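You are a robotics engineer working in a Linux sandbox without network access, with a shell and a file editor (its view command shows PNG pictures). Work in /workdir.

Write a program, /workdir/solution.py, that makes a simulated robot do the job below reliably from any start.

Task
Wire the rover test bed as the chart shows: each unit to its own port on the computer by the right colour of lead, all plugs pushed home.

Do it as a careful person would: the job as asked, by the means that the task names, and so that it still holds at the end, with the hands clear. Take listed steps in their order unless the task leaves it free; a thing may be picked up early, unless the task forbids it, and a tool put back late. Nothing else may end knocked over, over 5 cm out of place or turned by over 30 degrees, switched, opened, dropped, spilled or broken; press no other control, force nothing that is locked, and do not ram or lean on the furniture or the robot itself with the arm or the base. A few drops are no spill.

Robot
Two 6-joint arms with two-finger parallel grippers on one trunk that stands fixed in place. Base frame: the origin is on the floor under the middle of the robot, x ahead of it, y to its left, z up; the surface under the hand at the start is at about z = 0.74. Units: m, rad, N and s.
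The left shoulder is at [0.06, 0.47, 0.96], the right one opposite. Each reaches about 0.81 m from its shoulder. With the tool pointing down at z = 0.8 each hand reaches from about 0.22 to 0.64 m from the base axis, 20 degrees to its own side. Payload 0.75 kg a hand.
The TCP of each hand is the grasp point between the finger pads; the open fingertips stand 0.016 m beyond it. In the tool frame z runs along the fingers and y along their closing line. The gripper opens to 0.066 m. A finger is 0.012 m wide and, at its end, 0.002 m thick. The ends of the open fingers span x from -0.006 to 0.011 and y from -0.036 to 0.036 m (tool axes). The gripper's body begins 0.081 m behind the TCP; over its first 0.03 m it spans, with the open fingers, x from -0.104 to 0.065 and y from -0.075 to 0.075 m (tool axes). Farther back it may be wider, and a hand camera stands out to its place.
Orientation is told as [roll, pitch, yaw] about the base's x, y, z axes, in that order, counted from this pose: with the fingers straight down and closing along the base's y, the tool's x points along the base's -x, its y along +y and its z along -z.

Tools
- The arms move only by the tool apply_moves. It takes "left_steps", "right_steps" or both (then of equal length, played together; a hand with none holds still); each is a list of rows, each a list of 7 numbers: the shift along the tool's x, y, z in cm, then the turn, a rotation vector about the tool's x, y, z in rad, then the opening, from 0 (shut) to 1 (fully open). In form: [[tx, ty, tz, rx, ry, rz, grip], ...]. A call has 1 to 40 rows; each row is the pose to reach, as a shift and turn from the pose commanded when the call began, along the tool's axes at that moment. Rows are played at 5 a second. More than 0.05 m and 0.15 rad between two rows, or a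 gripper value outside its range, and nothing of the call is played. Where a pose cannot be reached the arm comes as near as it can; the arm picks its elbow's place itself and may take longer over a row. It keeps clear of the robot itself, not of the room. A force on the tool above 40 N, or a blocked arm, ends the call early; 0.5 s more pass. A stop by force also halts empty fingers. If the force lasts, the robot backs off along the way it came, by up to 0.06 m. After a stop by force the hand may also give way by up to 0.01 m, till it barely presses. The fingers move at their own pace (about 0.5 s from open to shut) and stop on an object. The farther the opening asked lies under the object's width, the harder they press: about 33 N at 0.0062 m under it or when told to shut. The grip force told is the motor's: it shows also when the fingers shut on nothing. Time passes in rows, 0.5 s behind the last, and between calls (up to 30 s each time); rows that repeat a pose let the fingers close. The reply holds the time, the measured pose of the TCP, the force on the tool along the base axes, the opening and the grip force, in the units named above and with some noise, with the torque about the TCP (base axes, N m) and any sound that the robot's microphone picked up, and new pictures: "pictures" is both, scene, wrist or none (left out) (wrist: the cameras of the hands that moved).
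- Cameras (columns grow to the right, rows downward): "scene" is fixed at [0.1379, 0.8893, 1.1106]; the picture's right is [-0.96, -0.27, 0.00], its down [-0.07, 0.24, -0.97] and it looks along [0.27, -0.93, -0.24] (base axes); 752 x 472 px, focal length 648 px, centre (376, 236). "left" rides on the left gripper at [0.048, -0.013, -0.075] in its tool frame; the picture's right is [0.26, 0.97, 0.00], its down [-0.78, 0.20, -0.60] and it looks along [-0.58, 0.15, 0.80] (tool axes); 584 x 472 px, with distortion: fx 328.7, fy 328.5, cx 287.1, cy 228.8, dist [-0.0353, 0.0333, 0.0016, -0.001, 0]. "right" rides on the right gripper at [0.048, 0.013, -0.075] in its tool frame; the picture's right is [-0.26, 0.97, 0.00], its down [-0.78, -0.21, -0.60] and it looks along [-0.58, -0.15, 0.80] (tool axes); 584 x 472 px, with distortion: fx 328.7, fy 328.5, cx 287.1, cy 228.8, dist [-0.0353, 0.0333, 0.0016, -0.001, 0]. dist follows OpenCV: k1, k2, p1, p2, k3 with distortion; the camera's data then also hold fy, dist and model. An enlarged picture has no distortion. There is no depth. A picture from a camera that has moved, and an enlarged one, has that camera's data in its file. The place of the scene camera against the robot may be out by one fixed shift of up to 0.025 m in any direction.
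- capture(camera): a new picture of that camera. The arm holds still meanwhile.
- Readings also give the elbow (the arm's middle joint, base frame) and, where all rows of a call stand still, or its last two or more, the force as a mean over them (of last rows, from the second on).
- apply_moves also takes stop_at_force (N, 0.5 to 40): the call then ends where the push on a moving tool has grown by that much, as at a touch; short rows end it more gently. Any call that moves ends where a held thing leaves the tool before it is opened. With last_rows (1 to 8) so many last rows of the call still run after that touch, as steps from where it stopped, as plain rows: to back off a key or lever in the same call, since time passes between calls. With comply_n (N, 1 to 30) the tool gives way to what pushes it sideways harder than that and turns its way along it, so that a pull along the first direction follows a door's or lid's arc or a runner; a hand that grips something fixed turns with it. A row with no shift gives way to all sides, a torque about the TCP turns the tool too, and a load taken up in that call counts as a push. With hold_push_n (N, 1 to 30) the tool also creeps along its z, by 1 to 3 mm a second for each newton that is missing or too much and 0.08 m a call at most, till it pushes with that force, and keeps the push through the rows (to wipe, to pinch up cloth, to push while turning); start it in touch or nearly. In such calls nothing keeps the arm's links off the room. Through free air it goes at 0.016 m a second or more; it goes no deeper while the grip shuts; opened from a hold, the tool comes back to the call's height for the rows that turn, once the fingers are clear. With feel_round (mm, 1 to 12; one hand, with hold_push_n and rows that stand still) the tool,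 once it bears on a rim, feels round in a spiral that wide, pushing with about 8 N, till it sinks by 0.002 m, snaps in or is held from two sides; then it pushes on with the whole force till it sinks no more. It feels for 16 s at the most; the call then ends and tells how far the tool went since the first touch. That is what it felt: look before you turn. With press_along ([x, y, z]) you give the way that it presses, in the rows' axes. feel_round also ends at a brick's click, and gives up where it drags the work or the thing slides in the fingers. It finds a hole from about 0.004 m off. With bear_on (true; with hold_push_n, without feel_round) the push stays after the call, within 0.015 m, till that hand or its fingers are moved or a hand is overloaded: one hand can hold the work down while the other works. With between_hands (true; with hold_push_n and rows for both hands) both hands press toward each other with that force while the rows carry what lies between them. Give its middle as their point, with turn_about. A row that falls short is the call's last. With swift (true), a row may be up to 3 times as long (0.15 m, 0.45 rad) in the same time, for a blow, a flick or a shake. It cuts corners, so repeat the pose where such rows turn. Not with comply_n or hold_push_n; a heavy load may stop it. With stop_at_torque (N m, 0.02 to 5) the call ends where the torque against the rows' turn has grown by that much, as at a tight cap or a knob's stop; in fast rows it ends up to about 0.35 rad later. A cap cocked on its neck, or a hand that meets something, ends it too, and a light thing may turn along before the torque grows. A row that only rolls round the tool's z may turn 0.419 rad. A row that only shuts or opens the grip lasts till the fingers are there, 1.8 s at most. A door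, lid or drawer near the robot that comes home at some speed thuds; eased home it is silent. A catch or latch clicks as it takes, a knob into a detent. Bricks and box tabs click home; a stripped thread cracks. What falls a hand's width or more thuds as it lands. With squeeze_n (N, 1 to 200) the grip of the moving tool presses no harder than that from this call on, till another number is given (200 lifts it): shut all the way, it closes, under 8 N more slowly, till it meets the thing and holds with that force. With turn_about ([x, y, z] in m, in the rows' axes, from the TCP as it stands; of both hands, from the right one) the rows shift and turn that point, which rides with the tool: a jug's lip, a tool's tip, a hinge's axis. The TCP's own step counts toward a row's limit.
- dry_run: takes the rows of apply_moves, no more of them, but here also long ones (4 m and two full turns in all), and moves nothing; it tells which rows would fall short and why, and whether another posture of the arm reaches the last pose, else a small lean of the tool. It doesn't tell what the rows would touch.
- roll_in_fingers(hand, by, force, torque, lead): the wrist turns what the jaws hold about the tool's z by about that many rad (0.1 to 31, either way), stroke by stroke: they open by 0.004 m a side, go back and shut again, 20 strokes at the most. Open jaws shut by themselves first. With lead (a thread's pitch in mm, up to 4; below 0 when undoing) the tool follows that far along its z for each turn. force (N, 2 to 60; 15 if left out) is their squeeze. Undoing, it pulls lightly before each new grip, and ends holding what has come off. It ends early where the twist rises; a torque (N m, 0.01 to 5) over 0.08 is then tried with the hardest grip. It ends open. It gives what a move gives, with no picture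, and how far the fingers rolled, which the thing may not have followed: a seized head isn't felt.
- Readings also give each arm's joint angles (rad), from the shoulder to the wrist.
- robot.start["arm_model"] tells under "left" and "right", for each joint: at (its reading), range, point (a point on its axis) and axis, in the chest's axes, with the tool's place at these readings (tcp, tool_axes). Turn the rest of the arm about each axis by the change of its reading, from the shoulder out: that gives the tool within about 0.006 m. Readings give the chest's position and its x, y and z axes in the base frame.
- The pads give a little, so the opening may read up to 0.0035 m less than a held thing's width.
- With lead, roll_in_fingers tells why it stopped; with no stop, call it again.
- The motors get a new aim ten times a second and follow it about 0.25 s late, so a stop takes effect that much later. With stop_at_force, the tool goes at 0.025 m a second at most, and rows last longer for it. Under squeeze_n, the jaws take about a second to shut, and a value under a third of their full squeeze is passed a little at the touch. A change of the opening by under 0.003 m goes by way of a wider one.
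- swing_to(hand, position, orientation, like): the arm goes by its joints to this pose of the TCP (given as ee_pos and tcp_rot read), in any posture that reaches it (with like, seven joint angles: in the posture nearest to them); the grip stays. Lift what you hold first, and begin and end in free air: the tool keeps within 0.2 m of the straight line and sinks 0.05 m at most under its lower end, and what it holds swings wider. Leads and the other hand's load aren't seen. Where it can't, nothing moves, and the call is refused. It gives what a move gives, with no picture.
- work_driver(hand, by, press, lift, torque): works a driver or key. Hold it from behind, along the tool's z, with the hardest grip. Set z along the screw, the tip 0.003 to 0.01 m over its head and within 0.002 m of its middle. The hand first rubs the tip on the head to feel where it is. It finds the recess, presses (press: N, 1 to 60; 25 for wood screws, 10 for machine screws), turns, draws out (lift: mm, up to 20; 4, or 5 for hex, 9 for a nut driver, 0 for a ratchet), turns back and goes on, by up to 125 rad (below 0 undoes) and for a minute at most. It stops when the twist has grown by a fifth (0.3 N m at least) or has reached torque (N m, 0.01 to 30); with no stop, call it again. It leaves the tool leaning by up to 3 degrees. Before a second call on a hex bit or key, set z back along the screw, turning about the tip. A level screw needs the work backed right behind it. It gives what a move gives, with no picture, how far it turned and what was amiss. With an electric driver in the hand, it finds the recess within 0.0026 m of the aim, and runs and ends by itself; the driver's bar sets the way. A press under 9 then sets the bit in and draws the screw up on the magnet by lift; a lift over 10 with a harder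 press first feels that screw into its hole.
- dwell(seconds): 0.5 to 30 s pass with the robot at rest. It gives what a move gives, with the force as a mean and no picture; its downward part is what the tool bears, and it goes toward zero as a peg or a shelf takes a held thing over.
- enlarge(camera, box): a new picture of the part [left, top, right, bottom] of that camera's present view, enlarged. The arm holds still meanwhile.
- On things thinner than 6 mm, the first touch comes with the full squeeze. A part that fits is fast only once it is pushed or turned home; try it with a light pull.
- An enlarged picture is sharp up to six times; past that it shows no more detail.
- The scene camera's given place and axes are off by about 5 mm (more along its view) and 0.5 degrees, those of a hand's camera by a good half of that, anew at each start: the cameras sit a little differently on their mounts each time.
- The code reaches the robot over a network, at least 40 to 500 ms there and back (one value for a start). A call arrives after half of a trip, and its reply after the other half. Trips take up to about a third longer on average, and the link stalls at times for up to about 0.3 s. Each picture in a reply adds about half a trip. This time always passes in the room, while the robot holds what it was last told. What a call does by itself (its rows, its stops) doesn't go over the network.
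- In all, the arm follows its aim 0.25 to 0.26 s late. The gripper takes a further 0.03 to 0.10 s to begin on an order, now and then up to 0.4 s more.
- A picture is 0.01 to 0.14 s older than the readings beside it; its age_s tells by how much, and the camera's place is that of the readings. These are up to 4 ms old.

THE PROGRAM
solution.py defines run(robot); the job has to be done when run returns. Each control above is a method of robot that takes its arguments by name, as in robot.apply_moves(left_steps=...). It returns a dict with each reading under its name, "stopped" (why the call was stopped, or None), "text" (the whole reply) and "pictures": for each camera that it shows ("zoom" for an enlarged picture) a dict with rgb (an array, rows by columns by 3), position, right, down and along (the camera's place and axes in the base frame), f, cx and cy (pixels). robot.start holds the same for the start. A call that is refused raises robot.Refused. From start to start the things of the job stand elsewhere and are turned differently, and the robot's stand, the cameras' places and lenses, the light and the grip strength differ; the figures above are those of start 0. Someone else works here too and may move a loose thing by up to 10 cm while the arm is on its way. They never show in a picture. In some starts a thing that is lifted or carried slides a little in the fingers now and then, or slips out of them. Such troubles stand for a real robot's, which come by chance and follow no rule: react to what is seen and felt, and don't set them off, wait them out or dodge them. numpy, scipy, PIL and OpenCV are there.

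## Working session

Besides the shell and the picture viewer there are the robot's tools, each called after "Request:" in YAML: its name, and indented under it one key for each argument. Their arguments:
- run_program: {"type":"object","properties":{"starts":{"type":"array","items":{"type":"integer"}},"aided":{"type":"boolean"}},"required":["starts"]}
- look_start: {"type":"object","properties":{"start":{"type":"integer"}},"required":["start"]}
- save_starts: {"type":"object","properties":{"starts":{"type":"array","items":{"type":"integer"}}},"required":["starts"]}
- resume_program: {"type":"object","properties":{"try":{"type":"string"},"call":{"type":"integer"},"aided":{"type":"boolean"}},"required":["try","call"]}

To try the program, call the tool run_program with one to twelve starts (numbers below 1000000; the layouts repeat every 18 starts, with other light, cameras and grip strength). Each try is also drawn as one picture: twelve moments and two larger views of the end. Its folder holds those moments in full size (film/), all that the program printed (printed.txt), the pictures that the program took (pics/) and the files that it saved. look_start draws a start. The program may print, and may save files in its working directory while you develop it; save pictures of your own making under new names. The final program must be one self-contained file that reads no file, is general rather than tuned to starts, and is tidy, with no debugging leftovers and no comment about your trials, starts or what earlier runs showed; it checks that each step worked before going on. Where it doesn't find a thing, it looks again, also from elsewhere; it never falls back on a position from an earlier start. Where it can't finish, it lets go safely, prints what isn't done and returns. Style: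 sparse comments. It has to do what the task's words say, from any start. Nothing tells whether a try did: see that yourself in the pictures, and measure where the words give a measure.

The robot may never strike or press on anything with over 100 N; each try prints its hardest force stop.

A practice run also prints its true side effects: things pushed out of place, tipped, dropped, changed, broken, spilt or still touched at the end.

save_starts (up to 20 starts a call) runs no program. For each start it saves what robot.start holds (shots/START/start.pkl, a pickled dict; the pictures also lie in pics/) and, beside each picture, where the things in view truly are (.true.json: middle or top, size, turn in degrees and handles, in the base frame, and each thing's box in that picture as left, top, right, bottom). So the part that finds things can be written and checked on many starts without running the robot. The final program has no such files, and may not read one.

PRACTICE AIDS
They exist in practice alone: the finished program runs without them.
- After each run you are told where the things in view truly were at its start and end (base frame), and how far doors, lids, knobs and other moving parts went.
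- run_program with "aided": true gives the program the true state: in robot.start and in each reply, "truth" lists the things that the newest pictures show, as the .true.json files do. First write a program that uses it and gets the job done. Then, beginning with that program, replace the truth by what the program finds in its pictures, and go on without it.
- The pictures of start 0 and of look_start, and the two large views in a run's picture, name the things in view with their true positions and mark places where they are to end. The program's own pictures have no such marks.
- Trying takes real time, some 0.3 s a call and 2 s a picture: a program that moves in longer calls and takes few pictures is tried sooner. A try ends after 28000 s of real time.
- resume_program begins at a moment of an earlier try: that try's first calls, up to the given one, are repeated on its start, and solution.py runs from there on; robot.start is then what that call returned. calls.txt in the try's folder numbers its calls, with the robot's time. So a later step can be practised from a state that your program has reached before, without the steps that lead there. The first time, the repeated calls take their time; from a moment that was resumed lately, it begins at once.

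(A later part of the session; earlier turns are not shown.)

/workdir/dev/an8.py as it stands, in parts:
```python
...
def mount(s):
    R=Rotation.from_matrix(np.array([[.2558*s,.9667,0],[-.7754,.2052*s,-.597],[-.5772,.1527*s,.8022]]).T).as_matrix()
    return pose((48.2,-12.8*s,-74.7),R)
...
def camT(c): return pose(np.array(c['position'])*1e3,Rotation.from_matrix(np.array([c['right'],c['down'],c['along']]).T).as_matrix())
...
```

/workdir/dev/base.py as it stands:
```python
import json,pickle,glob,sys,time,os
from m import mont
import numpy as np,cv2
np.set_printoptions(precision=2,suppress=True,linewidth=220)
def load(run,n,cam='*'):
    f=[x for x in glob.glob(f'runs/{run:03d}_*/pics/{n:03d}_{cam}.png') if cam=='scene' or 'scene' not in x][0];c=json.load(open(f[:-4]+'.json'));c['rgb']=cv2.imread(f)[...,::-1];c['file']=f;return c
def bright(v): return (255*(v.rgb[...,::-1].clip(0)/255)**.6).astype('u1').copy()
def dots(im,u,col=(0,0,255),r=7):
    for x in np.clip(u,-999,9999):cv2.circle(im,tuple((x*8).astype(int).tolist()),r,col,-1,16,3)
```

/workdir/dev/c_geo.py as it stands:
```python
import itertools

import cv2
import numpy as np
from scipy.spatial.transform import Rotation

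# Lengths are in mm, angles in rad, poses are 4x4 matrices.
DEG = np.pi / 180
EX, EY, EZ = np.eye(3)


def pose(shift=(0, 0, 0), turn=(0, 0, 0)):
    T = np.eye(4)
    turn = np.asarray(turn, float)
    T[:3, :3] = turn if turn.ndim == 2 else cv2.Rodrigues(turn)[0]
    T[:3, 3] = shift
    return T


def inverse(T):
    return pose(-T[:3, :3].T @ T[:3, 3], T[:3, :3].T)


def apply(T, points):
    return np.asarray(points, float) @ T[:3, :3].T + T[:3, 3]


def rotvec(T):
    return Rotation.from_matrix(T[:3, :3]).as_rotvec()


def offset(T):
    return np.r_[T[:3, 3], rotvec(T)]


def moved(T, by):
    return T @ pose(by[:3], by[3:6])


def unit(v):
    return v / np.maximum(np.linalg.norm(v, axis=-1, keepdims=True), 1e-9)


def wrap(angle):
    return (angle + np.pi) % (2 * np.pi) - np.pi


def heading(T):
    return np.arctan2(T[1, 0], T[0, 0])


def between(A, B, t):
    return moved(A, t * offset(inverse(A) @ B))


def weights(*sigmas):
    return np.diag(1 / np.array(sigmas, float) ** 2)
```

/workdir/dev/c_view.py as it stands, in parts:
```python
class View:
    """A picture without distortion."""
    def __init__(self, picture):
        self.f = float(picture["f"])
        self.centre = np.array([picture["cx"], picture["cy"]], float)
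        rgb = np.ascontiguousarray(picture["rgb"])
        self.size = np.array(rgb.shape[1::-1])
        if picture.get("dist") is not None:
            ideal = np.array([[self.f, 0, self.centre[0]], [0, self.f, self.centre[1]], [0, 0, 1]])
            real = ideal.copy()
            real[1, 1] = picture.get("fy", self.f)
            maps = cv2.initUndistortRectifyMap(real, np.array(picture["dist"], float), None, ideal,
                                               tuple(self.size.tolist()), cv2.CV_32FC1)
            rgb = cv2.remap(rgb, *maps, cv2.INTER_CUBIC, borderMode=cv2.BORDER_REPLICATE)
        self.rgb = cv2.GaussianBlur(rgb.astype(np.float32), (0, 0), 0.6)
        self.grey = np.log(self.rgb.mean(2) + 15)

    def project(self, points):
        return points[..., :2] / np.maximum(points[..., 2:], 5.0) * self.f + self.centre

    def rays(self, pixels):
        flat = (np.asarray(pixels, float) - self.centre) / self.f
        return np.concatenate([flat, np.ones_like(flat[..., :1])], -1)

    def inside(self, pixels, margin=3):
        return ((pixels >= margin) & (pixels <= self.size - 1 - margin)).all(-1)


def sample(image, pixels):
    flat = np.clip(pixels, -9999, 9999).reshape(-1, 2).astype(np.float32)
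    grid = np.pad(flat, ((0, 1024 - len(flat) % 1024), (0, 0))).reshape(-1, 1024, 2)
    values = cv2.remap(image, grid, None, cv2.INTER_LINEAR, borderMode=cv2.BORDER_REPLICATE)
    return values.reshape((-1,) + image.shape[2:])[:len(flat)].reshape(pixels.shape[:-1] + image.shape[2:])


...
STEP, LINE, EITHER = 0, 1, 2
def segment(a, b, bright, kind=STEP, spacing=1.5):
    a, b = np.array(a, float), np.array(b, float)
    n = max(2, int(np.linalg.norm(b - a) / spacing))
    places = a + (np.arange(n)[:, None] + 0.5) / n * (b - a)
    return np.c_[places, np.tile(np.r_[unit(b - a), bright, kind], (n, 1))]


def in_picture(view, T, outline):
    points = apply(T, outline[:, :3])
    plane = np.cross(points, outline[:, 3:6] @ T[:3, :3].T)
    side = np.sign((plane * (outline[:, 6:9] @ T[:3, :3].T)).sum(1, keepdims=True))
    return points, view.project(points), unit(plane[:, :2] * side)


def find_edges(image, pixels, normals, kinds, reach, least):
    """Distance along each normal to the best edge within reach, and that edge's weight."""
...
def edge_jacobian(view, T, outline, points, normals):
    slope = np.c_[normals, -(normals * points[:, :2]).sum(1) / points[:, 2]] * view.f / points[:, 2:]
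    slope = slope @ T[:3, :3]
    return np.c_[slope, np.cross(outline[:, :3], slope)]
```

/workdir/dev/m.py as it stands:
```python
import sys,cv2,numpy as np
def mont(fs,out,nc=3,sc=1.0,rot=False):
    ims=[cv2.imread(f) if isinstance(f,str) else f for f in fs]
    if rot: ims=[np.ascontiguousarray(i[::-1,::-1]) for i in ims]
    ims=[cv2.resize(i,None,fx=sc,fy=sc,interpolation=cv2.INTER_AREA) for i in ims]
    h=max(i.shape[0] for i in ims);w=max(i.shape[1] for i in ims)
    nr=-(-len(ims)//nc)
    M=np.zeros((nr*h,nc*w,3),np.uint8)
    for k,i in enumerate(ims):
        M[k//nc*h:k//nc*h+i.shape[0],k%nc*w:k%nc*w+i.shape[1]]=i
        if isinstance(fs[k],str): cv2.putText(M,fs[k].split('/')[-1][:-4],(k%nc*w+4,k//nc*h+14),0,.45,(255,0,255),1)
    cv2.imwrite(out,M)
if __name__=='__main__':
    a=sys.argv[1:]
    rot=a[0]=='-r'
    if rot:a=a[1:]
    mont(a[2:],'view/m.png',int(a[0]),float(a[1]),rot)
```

View /workdir/view/m.png

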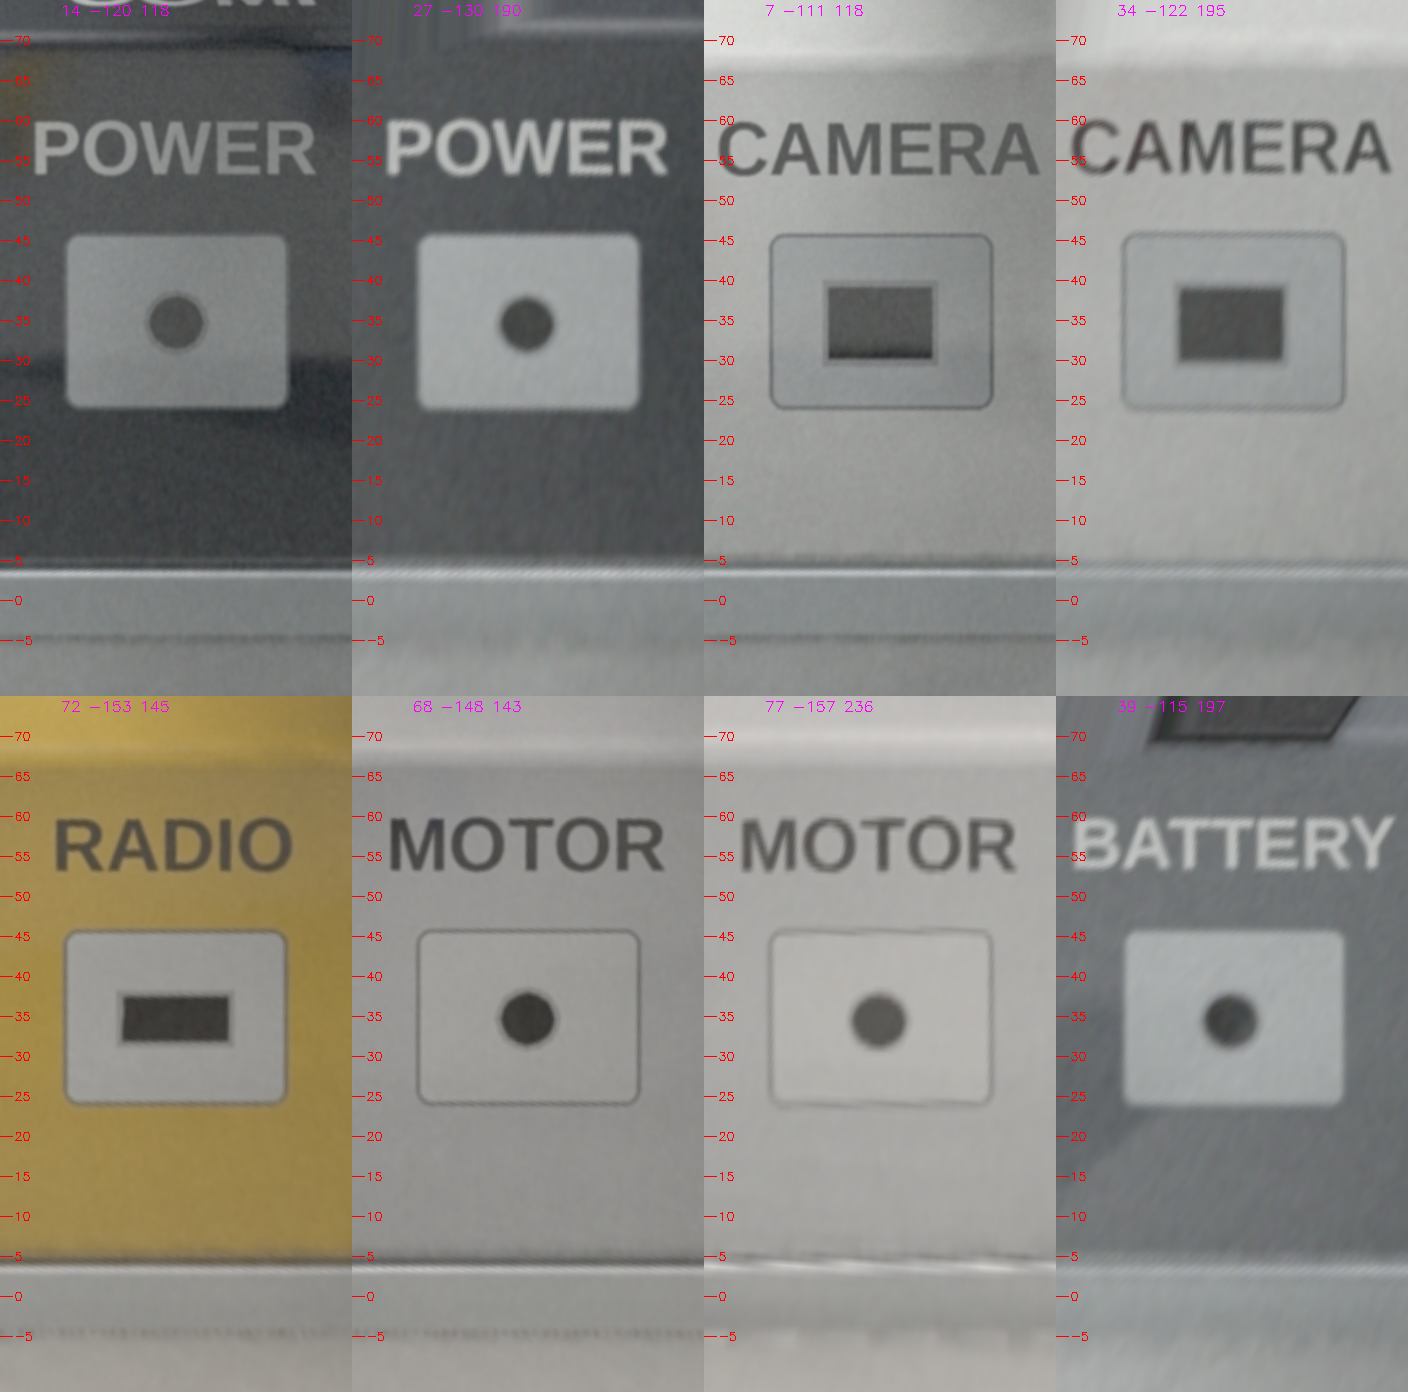

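```bash
cd /workdir; cat >> dev/c_view.py <<'E'
def box_outline(eye, low, high, radius, spacing, kind=STEP):
    """The straight parts of a rounded box's silhouette, brighter side outward."""
    middle, half = np.add(low, high) / 2, np.subtract(high, low) / 2 - radius
    rows = [np.zeros((0, 10))]
    for k, a, b, way in itertools.product(range(3), (1, -1), (1, -1), (1, -1)):
        along, u, v = np.roll(np.eye(3), -k, 0) * [[1], [a], [b]]
        core = middle + (u + v) * half
        to_eye = np.array([u, v]) @ (eye - core)
        angle = np.arctan2(to_eye[1], to_eye[0]) + way * np.arccos(radius / max(radius, np.linalg.norm(to_eye)))
        if min(np.cos(angle), np.sin(angle)) >= 0:
            out = u * np.cos(angle) + v * np.sin(angle)
            rim = core + out * radius
            rows.append(segment(rim - along * half, rim + along * half, out, kind, spacing))
    return np.vstack(rows)


def through_box(starts, end, low, high):
    """Which of the straight ways from starts to end pass through the box."""
    way = end - starts
    way = np.where(np.abs(way) < 1e-9, 1e-9, way)
    a, b = (np.array(low) - starts) / way, (np.array(high) - starts) / way
    return np.minimum(a, b).max(-1).clip(0) < np.maximum(a, b).min(-1).clip(None, 1)


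class Fit:
    """A model's pose in the camera frame, found by drawing its outline onto the edges of a picture."""

    def __init__(self, view, image, free, outline_from, start, prior, stiffness, reaches, least):
        T = start
        for reach in reaches:
            outline = outline_from(inverse(T)[:3, 3], reach)
            points, pixels, normals = in_picture(view, T, outline)
            shown = view.inside(pixels) & (points[:, 2] > 30) & (sample(free, pixels) > 0.5)
            self.pose, self.outline, self.matched = T, outline[shown], np.zeros(shown.sum(), bool)
            if shown.sum() < 8:
                break
            points, pixels, normals = points[shown], pixels[shown], normals[shown]
            distance, strength = find_edges(image, pixels, normals, self.outline[:, 9], reach, least)
            J = edge_jacobian(view, T, self.outline, points, normals)
            noise = 0.6 + 0.12 * view.f / points[:, 2]
            pull, step = stiffness @ offset(inverse(T) @ prior), np.zeros(6)
            for scale in (1, 0.6, 0.4, 0.3, 0.25, 0.25):
                w = strength / (1 + ((distance - J @ step) / (scale * reach)) ** 2) / noise ** 2
                self.information = J.T @ (w[:, None] * J)
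                step = np.linalg.solve(self.information + stiffness, J.T @ (w * distance) + pull)
            self.matched = (strength > 0) & (np.abs(distance - J @ step) < 0.6 + noise)
            self.pose = T = moved(T, step)
        self.count = int(self.matched.sum())
        self.share = self.count / max(1, len(self.matched))


def best_shift(view, image, free, outline, starts, span, blur):
    """The pose, among starts shifted across the view by up to span, whose outline lies best on edges."""
    slope = np.dstack(np.gradient(cv2.GaussianBlur(image, (0, 0), blur))[::-1]) * free[..., None]
    slope /= np.linalg.norm(slope, axis=2, keepdims=True) + 0.06 / blur
    slope[[0, -1]] = slope[:, [0, -1]] = 0
    best = -np.inf, starts[0]
    for T in starts:
        points, pixels, normals = in_picture(view, T, outline)
        use = np.flatnonzero(view.inside(pixels, -20) & (points[:, 2] > 30) & (outline[:, 9] != LINE))
        if len(use) < 8:
            continue
        use = use[::1 + len(use) // 250]
        step = blur * np.median(points[use, 2]) / view.f
        n = int(np.ceil(span / step))
        shifts = np.mgrid[-n:n + 1, -n:n + 1, :1].reshape(3, -1).T * step
        answer = (sample(slope, view.project(points[use] + shifts[:, None])) * normals[use]).sum(2)
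        score = np.where(outline[use, 9] == EITHER, np.abs(answer), answer).mean(1)
        if score.max() > best[0]:
            best = score.max(), pose(shifts[score.argmax()]) @ T
    return best[1]


E
python3 - <<'E'
s=open('/workdir/dev/c_view.py').read()
s=s.replace('''        self.grey = np.log(self.rgb.mean(2) + 15)
''','''        self.grey = np.log(self.rgb.mean(2) + 15)
        dots = self.rgb[::4, ::4].reshape(-1, 3) + 1
        plain = dots.min(1) * (dots.min(1) > 0.68 * dots.max(1))
        self.white = np.median(dots[plain >= np.quantile(plain, 0.75)], 0)
        self.tone = self.rgb / self.white

    def tint(self, colour):
        """How much of a lead's colour each pixel holds: about 1 on the lead, 0 on grey."""
        r, g, b = np.moveaxis(self.tone, 2, 0)
        excess = {"red": lambda: (r - np.maximum(1.5 * g - 0.5 * b, b)) / 0.7,
                  "yellow": lambda: (np.minimum(r, g) - b - 0.5 * np.abs(r - g)) / 0.5,
                  "green": lambda: (g - np.maximum(r, 0.3 * r + 0.7 * b)) / 0.5,
                  "blue": lambda: (b - np.maximum(r, 0.3 * r + 0.7 * g)) / 0.55}[colour]()
        return np.clip(excess / (self.tone.max(2) + 0.06), 0, None)
''')
open('/workdir/dev/c_view.py','w').write(s)
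E
cat > dev/c_bed.py <<'E'
# Bed frame: origin on the table under the middle of the computer's face, x into the face, y to the left, z up.
Unit = namedtuple("Unit", "y half depth top dark")
Socket = namedtuple("Socket", "unit label y shape")
UNITS = {"battery": Unit(295, 44, 90, 74, True), "camera": Unit(180, 44, 90, 74, False),
         "computer": Unit(0, 100, 110, 76, True), "motor": Unit(-180, 44, 90, 74, False),
         "radio": Unit(-295, 44, 90, 74, False)}
CHART = {"red": (Socket("battery", "BATTERY", 295, "round"), Socket("computer", "POWER", 23, "round")),
         "blue": (Socket("camera", "CAMERA", 180, "square"), Socket("computer", "CAMERA", 69, "square")),
         "yellow": (Socket("motor", "MOTOR", -180, "round"), Socket("computer", "DRIVE", -69, "round")),
         "green": (Socket("radio", "RADIO", -295, "flat"), Socket("computer", "RADIO", -23, "flat"))}
SOCKETS = [socket for pair in CHART.values() for socket in pair]
SOCKET_Z = 40.0


def rectangle(middle, half_y, half_z, corner, bright, kind, spacing):
    rows = []
    for across, along, a, b in ((EY, EZ, half_y, half_z - corner), (EZ, EY, half_z, half_y - corner)):
        for side in (1, -1):
            edge = middle + across * side * a
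            rows.append(segment(edge - along * b, edge + along * b, across * side * bright, kind, spacing))
    return np.vstack(rows)


def socket_outline(socket, spacing):
    middle = np.array([0, socket.y, SOCKET_Z])
    bezel = rectangle(middle, 13.85, 10.85, 1.8, -1, STEP if UNITS[socket.unit].dark else LINE, spacing)
    if socket.shape != "round":
        half = (6.5, 4.5) if socket.shape == "square" else (6.6, 2.8)
        return np.vstack([bezel, rectangle(middle - 0.3 * EX, *half, 0.5, 1, STEP, spacing)])
    angle = np.linspace(0, 2 * np.pi, int(24 / spacing), endpoint=False)
    out = np.c_[0 * angle, np.cos(angle), np.sin(angle)]
    return np.vstack([bezel, np.c_[middle - 0.3 * EX + 3.2 * out, np.cross(out, EX), out, 0 * angle + STEP]])


def bed_outline(eye, spacing):
    rows = [socket_outline(socket, spacing) for socket in SOCKETS]
    for box in UNITS.values():
        low, high = (0, box.y - box.half, 8), (box.depth, box.y + box.half, box.top)
        rim = box_outline(eye, low, high, 3.2, 3 * spacing, STEP if box.dark else EITHER)
        foot = segment((0, low[1] + 4, 9.2), (0, high[1] - 4, 9.2), -EZ, STEP, 3 * spacing)
        rows += [rim[rim[:, 2] > 13], foot]
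    outline = np.vstack(rows)
    hidden = through_box(outline[:, :3], eye, (28, -62, 70), (112, 62, 88))
    for box in UNITS.values():
        hidden |= through_box(outline[:, :3], eye, (2, box.y - box.half + 2, 0),
                              (box.depth - 2, box.y + box.half - 2, box.top - 2))
    return outline[~hidden]


def guess_bed(view, free, camera, table):
    """Rough poses of the bed in the base frame, from its pattern of dark, light and yellow units."""
    dark = np.clip((0.72 - view.tone.max(2)) / 0.25, 0, 1)
    yellow = np.clip(1.5 * view.tint("yellow"), 0, 1)
    looks = np.dstack([2 * dark - 1, 0.3 - 1.3 * np.maximum(dark, yellow), 3 * yellow - 1]) * free[..., None]
    looks = cv2.GaussianBlur(looks, (0, 0), 3)
    looks[[0, -1]] = looks[:, [0, -1]] = 0
    spots = [(-20, y, 0, 1) for y in range(-360, 361, 30)]
    for name, box in UNITS.items():
        kind = 0 if box.dark else 2 if name == "radio" else 1
        for y in np.linspace(box.y - box.half + 8, box.y + box.half - 8, box.half // 11):
            spots += [(0, y, 18, kind), (0, y, 68, kind), (35, y, box.top, kind), (box.depth - 8, y, box.top, kind)]
    spots = np.array(spots, float)
    places = np.mgrid[400:700:10, -300:301:10, :1].reshape(3, -1).T + table * EZ
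    found = []
    for yaw in np.arange(-30, 31, 3) * DEG:
        points = apply(pose(turn=yaw * EZ), spots[:, :3]) + places[:, None]
        values = sample(looks, view.project(apply(inverse(camera), points)))
        score = values[:, np.arange(len(spots)), spots[:, 3].astype(int)].sum(1)
        found.append((score.max(), pose(places[score.argmax()], yaw * EZ)))
    return [bed for _, bed in sorted(found, key=lambda item: -item[0])[:3]]


def sockets_matched(fit):
    count = 0
    for socket in SOCKETS:
        own = np.abs(fit.outline[:, :3] - (0, socket.y, SOCKET_Z)).max(1) < 15
        count += fit.matched[own].sum() >= max(25, 0.75 * own.sum())
    return count


E
cat > dev/c_hand.py <<'E'
# Tool frame: the fingers end at z = 16, between x = 1 and x = 10.5.
def finger_outline(width):
    rows = []
    for side in (1, -1):
        rear, front, up_front, outer, up_rear = np.array(
            [(10.5, -0.13, 16), (0.83, -0.25, 15.68), (-13.53, 3.79, -24.32), (10.5, 1.68, 16), (15.58, 12.61, -9)]
        ) * (1, side, 1) + side * width / 2 * EY
        for a, b, bright in ((rear, front, (0, -side, 0.3)), (front, up_front, (-0.3, -side, 0)), (outer, up_rear, EX)):
            rows.append(segment(a + 0.08 * (b - a), b + 0.08 * (a - b), bright, STEP, np.linalg.norm(b - a) / 24))
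    return np.vstack(rows)


FINGER = np.array([(10.5, -0.2, 16), (0.8, -0.2, 15.7), (10.5, 1.7, 16), (-23, 6.4, -50), (19, 4, -26), (19, 20, -26)])
KNUCKLE = np.array([(x, y, z) for x, z in ((19, -24), (26, -36), (26, -56), (-20, -56)) for y in (7, 45)], float)


def cover(view, mask, points, margin):
    """Clears the mask where the hull of the points (camera frame) is, and margin mm around it."""
    hull = cv2.convexHull(np.clip(view.project(points), -9999, 9999).astype(np.int32))
    cv2.fillConvexPoly(mask, hull, 0)
    cv2.polylines(mask, [hull], True, 0, max(1, int(2 * margin * view.f / 100)))


E
sed -i 's/^import itertools/import itertools\nfrom collections import namedtuple/' dev/c_geo.py
cat > dev/t1.py <<'E'
from base import *
exec(''.join(open(f'dev/c_{n}.py').read() for n in('geo','view','bed','hand')))
from an8 import mount,camT
ims=[];beds={}
for k in range(18):
    st=pickle.load(open(f'shots/{k}/start.pkl','rb'))
    for side,s in(('left',1),('right',-1)):
        t0=time.time()
        c=st['pictures'][side];v=View(c);one=np.ones_like(v.grey)
        fo=finger_outline(65.9);M=inverse(mount(s))
        f=Fit(v,v.grey,one,lambda e,r:fo,best_shift(v,v.grey,one,fo,[pose(d*EZ)@M for d in(-3,0,3)],7,2),M,weights(2.5,2.5,2.5,.008,.008,.008),(6,4,3,3),.05)
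        free=one.copy()
        for g in(1,-1):
            for P in(FINGER,KNUCKLE):cover(v,free,apply(f.pose,P*(1,g,1)+g*33*EY),1.5)
        cam=camT(c);best=None
        for b in guess_bed(v,free,cam,740):
            T0=inverse(cam)@b;o=bed_outline(inverse(T0)[:3,3],2.5)
            T=best_shift(v,v.grey,free,o,[pose(d*EZ,r*DEG*EZ)@T0 for d in(-12,0,12) for r in(-3,-1.5,0,1.5,3)],18,2.5)
            F=Fit(v,v.grey,free,lambda e,r:bed_outline(e,2),T,T,weights(30,30,30,.06,.06,.06),(8,6,5,4,3,3),.04)
            if best is None or F.count>best.count:best=F
        F=best;B=cam@F.pose
        print(k,side,f.count,offset(inverse(f.pose))[:3]-mount(s)[:3,3],'|',F.count,round(F.share,2),sockets_matched(F),B[:3,3].round(),(rotvec(B)/DEG).round(1),round(time.time()-t0,1))
        beds[k,side]=(B,F.count,F.share)
        im=bright(v);im[free<.5]//=2;u=v.project(apply(F.pose,F.outline[:,:3]));dots(im,u[F.matched],(0,255,0));dots(im,u[~F.matched]);ims.append(im)
pickle.dump(beds,open('dev/beds.pkl','wb'))
mont(ims[18:24],'view/m.png',3,.85,True)
E
python3 dev/t1.py
```

```text
0 left 118 [ 1.59 -1.5  -0.17] | 241 0.84 1 [490.  82. 741.] [-0.8 -1.1  1.4] 1.0
0 right 116 [ 3.17  0.24 -3.16] | 302 0.87 4 [499.  87. 748.] [ 1.5 -2.  -2.6] 1.0
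1 left 119 [5.23 1.12 3.32] | 380 0.89 4 [536.  46. 734.] [1.8 1.3 0.9] 1.0
1 right 116 [1.81 1.07 5.57] | 208 0.69 1 [539.  45. 755.] [ 2.3 -0.9 -1. ] 1.0
2 left 111 [ 4.71 -3.46  1.59] | 210 0.86 2 [483.   6. 732.] [ 3.   1.8 -0.3] 1.0
2 right 110 [-0.01  2.49  3.45] | 219 0.78 2 [487. -41. 740.] [-1.   1.1 -2.9] 0.9
3 left 111 [2.64 0.74 0.57] | 273 0.86 2 [543. 144. 736.] [ 2.  -0.9  0.8] 0.8
3 right 116 [ 3.19 -2.3  -2.56] | 190 0.63 1 [536. 129. 736.] [-0.6  0.2  0.8] 0.8
4 left 113 [-0.56 -1.12  2.74] | 212 0.83 1 [531.  79. 744.] [-1.3  0.8  1.6] 0.8
4 right 117 [0.75 1.99 1.81] | 269 0.91 3 [523.  67. 729.] [-2.2  1.9  2.1] 0.9
5 left 117 [0.72 0.91 3.93] | 397 0.92 4 [549. -36. 758.] [ 0.1 -3.5 -1.9] 0.9
5 right 112 [ 1.73 -3.44 -0.37] | 178 0.69 1 [532. -12. 742.] [ 1.9  1.6 -1.5] 0.9
6 left 111 [ 4.34  0.02 -0.5 ] | 223 0.76 2 [487.  28. 743.] [-0.6  0.2  0.3] 0.9
6 right 114 [2.56 0.08 1.25] | 196 0.75 1 [476.  19. 729.] [-2.4  1.4  2.5] 0.9
7 left 110 [1.23 1.09 5.13] | 269 0.85 2 [526.  80. 744.] [-1.3  2.1  1.4] 0.8
7 right 119 [ 2.66 -0.03 -1.53] | 251 0.86 3 [553.  74. 747.] [ 0.4 -2.1 -3.4] 0.9
8 left 115 [ 4.55 -1.34  1.27] | 276 0.87 2 [549. -16. 745.] [ 2.  -2.5 -1.5] 0.8
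8 right 115 [ 6.65  1.96 -0.8 ] | 281 0.73 3 [511. -42. 719.] [-0.3  5.5 -1.1] 0.8
9 left 118 [ 2.72 -0.02  1.99] | 279 0.89 3 [534. -36. 749.] [-1.9 -0.9 -1.5] 0.9
9 right 115 [ 4.01 -2.12  1.4 ] | 267 0.8 3 [535. -26. 737.] [ 0.1  1.  -2.5] 0.8
10 left 112 [-2.69  0.58  5.27] | 274 0.87 2 [510.  -1. 749.] [-4.   2.1 -1.1] 0.8
10 right 116 [ 2.88 -0.45 -1.73] | 278 0.78 3 [522.  40. 735.] [ 3.   2.6 -2. ] 0.9
11 left 120 [0.38 1.13 6.85] | 177 0.83 2 [547. 125. 752.] [-0.4 -3.   0. ] 0.8
11 right 83 [-0.49  0.38  0.64] | 272 0.91 3 [537. 132. 749.] [-0.  -0.7 -1.1] 0.9
12 left 113 [ 0.66 -0.47  0.58] | 300 0.87 3 [487.  91. 737.] [ 1.7 -0.5  0.3] 0.8
12 right 107 [ 2.95 -0.48  1.33] | 203 0.86 2 [478.  83. 737.] [-1.1 -0.2  4.8] 0.9
13 left 108 [ 0.6  -1.88 -0.63] | 267 0.83 2 [539.  90. 740.] [-1.9  1.5  5.6] 0.9
13 right 115 [ 3.98 -0.62 -4.7 ] | 161 0.56 1 [535.  83. 735.] [ 0.5  0.9 -0. ] 0.9
14 left 117 [-1.72  1.09  4.79] | 232 0.89 2 [521. -93. 749.] [-1.5 -0.4 -3.1] 0.9
14 right 111 [ 5.83  1.83 -0.19] | 169 0.56 1 [538. -79. 735.] [-3.9 -0.9  5.7] 0.8
15 left 116 [ 4.21  0.72 -0.07] | 246 0.85 1 [532. 131. 735.] [ 0.3  0.2 -0.2] 0.8
15 right 117 [ 2.66 -0.91 -1.55] | 319 0.9 4 [542. 124. 737.] [-1.9 -1.   1.2] 0.9
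16 left 117 [ 3.39 -2.48  0.98] | 388 0.9 4 [556.  19. 742.] [ 3.4 -1.7  3.5] 0.8
16 right 114 [ 0.43  4.16 -1.06] | 278 0.86 2 [521. -18. 737.] [1.4 2.1 0.5] 0.8
17 left 114 [ 2.87 -1.44 -1.39] | 231 0.86 1 [514. -33. 734.] [-2.4  3.1 -1. ] 0.8
17 right 109 [ 6.1   2.57 -2.04] | 221 0.79 1 [546. -57. 723.] [-3.9  1.2 -2.1] 0.9
```

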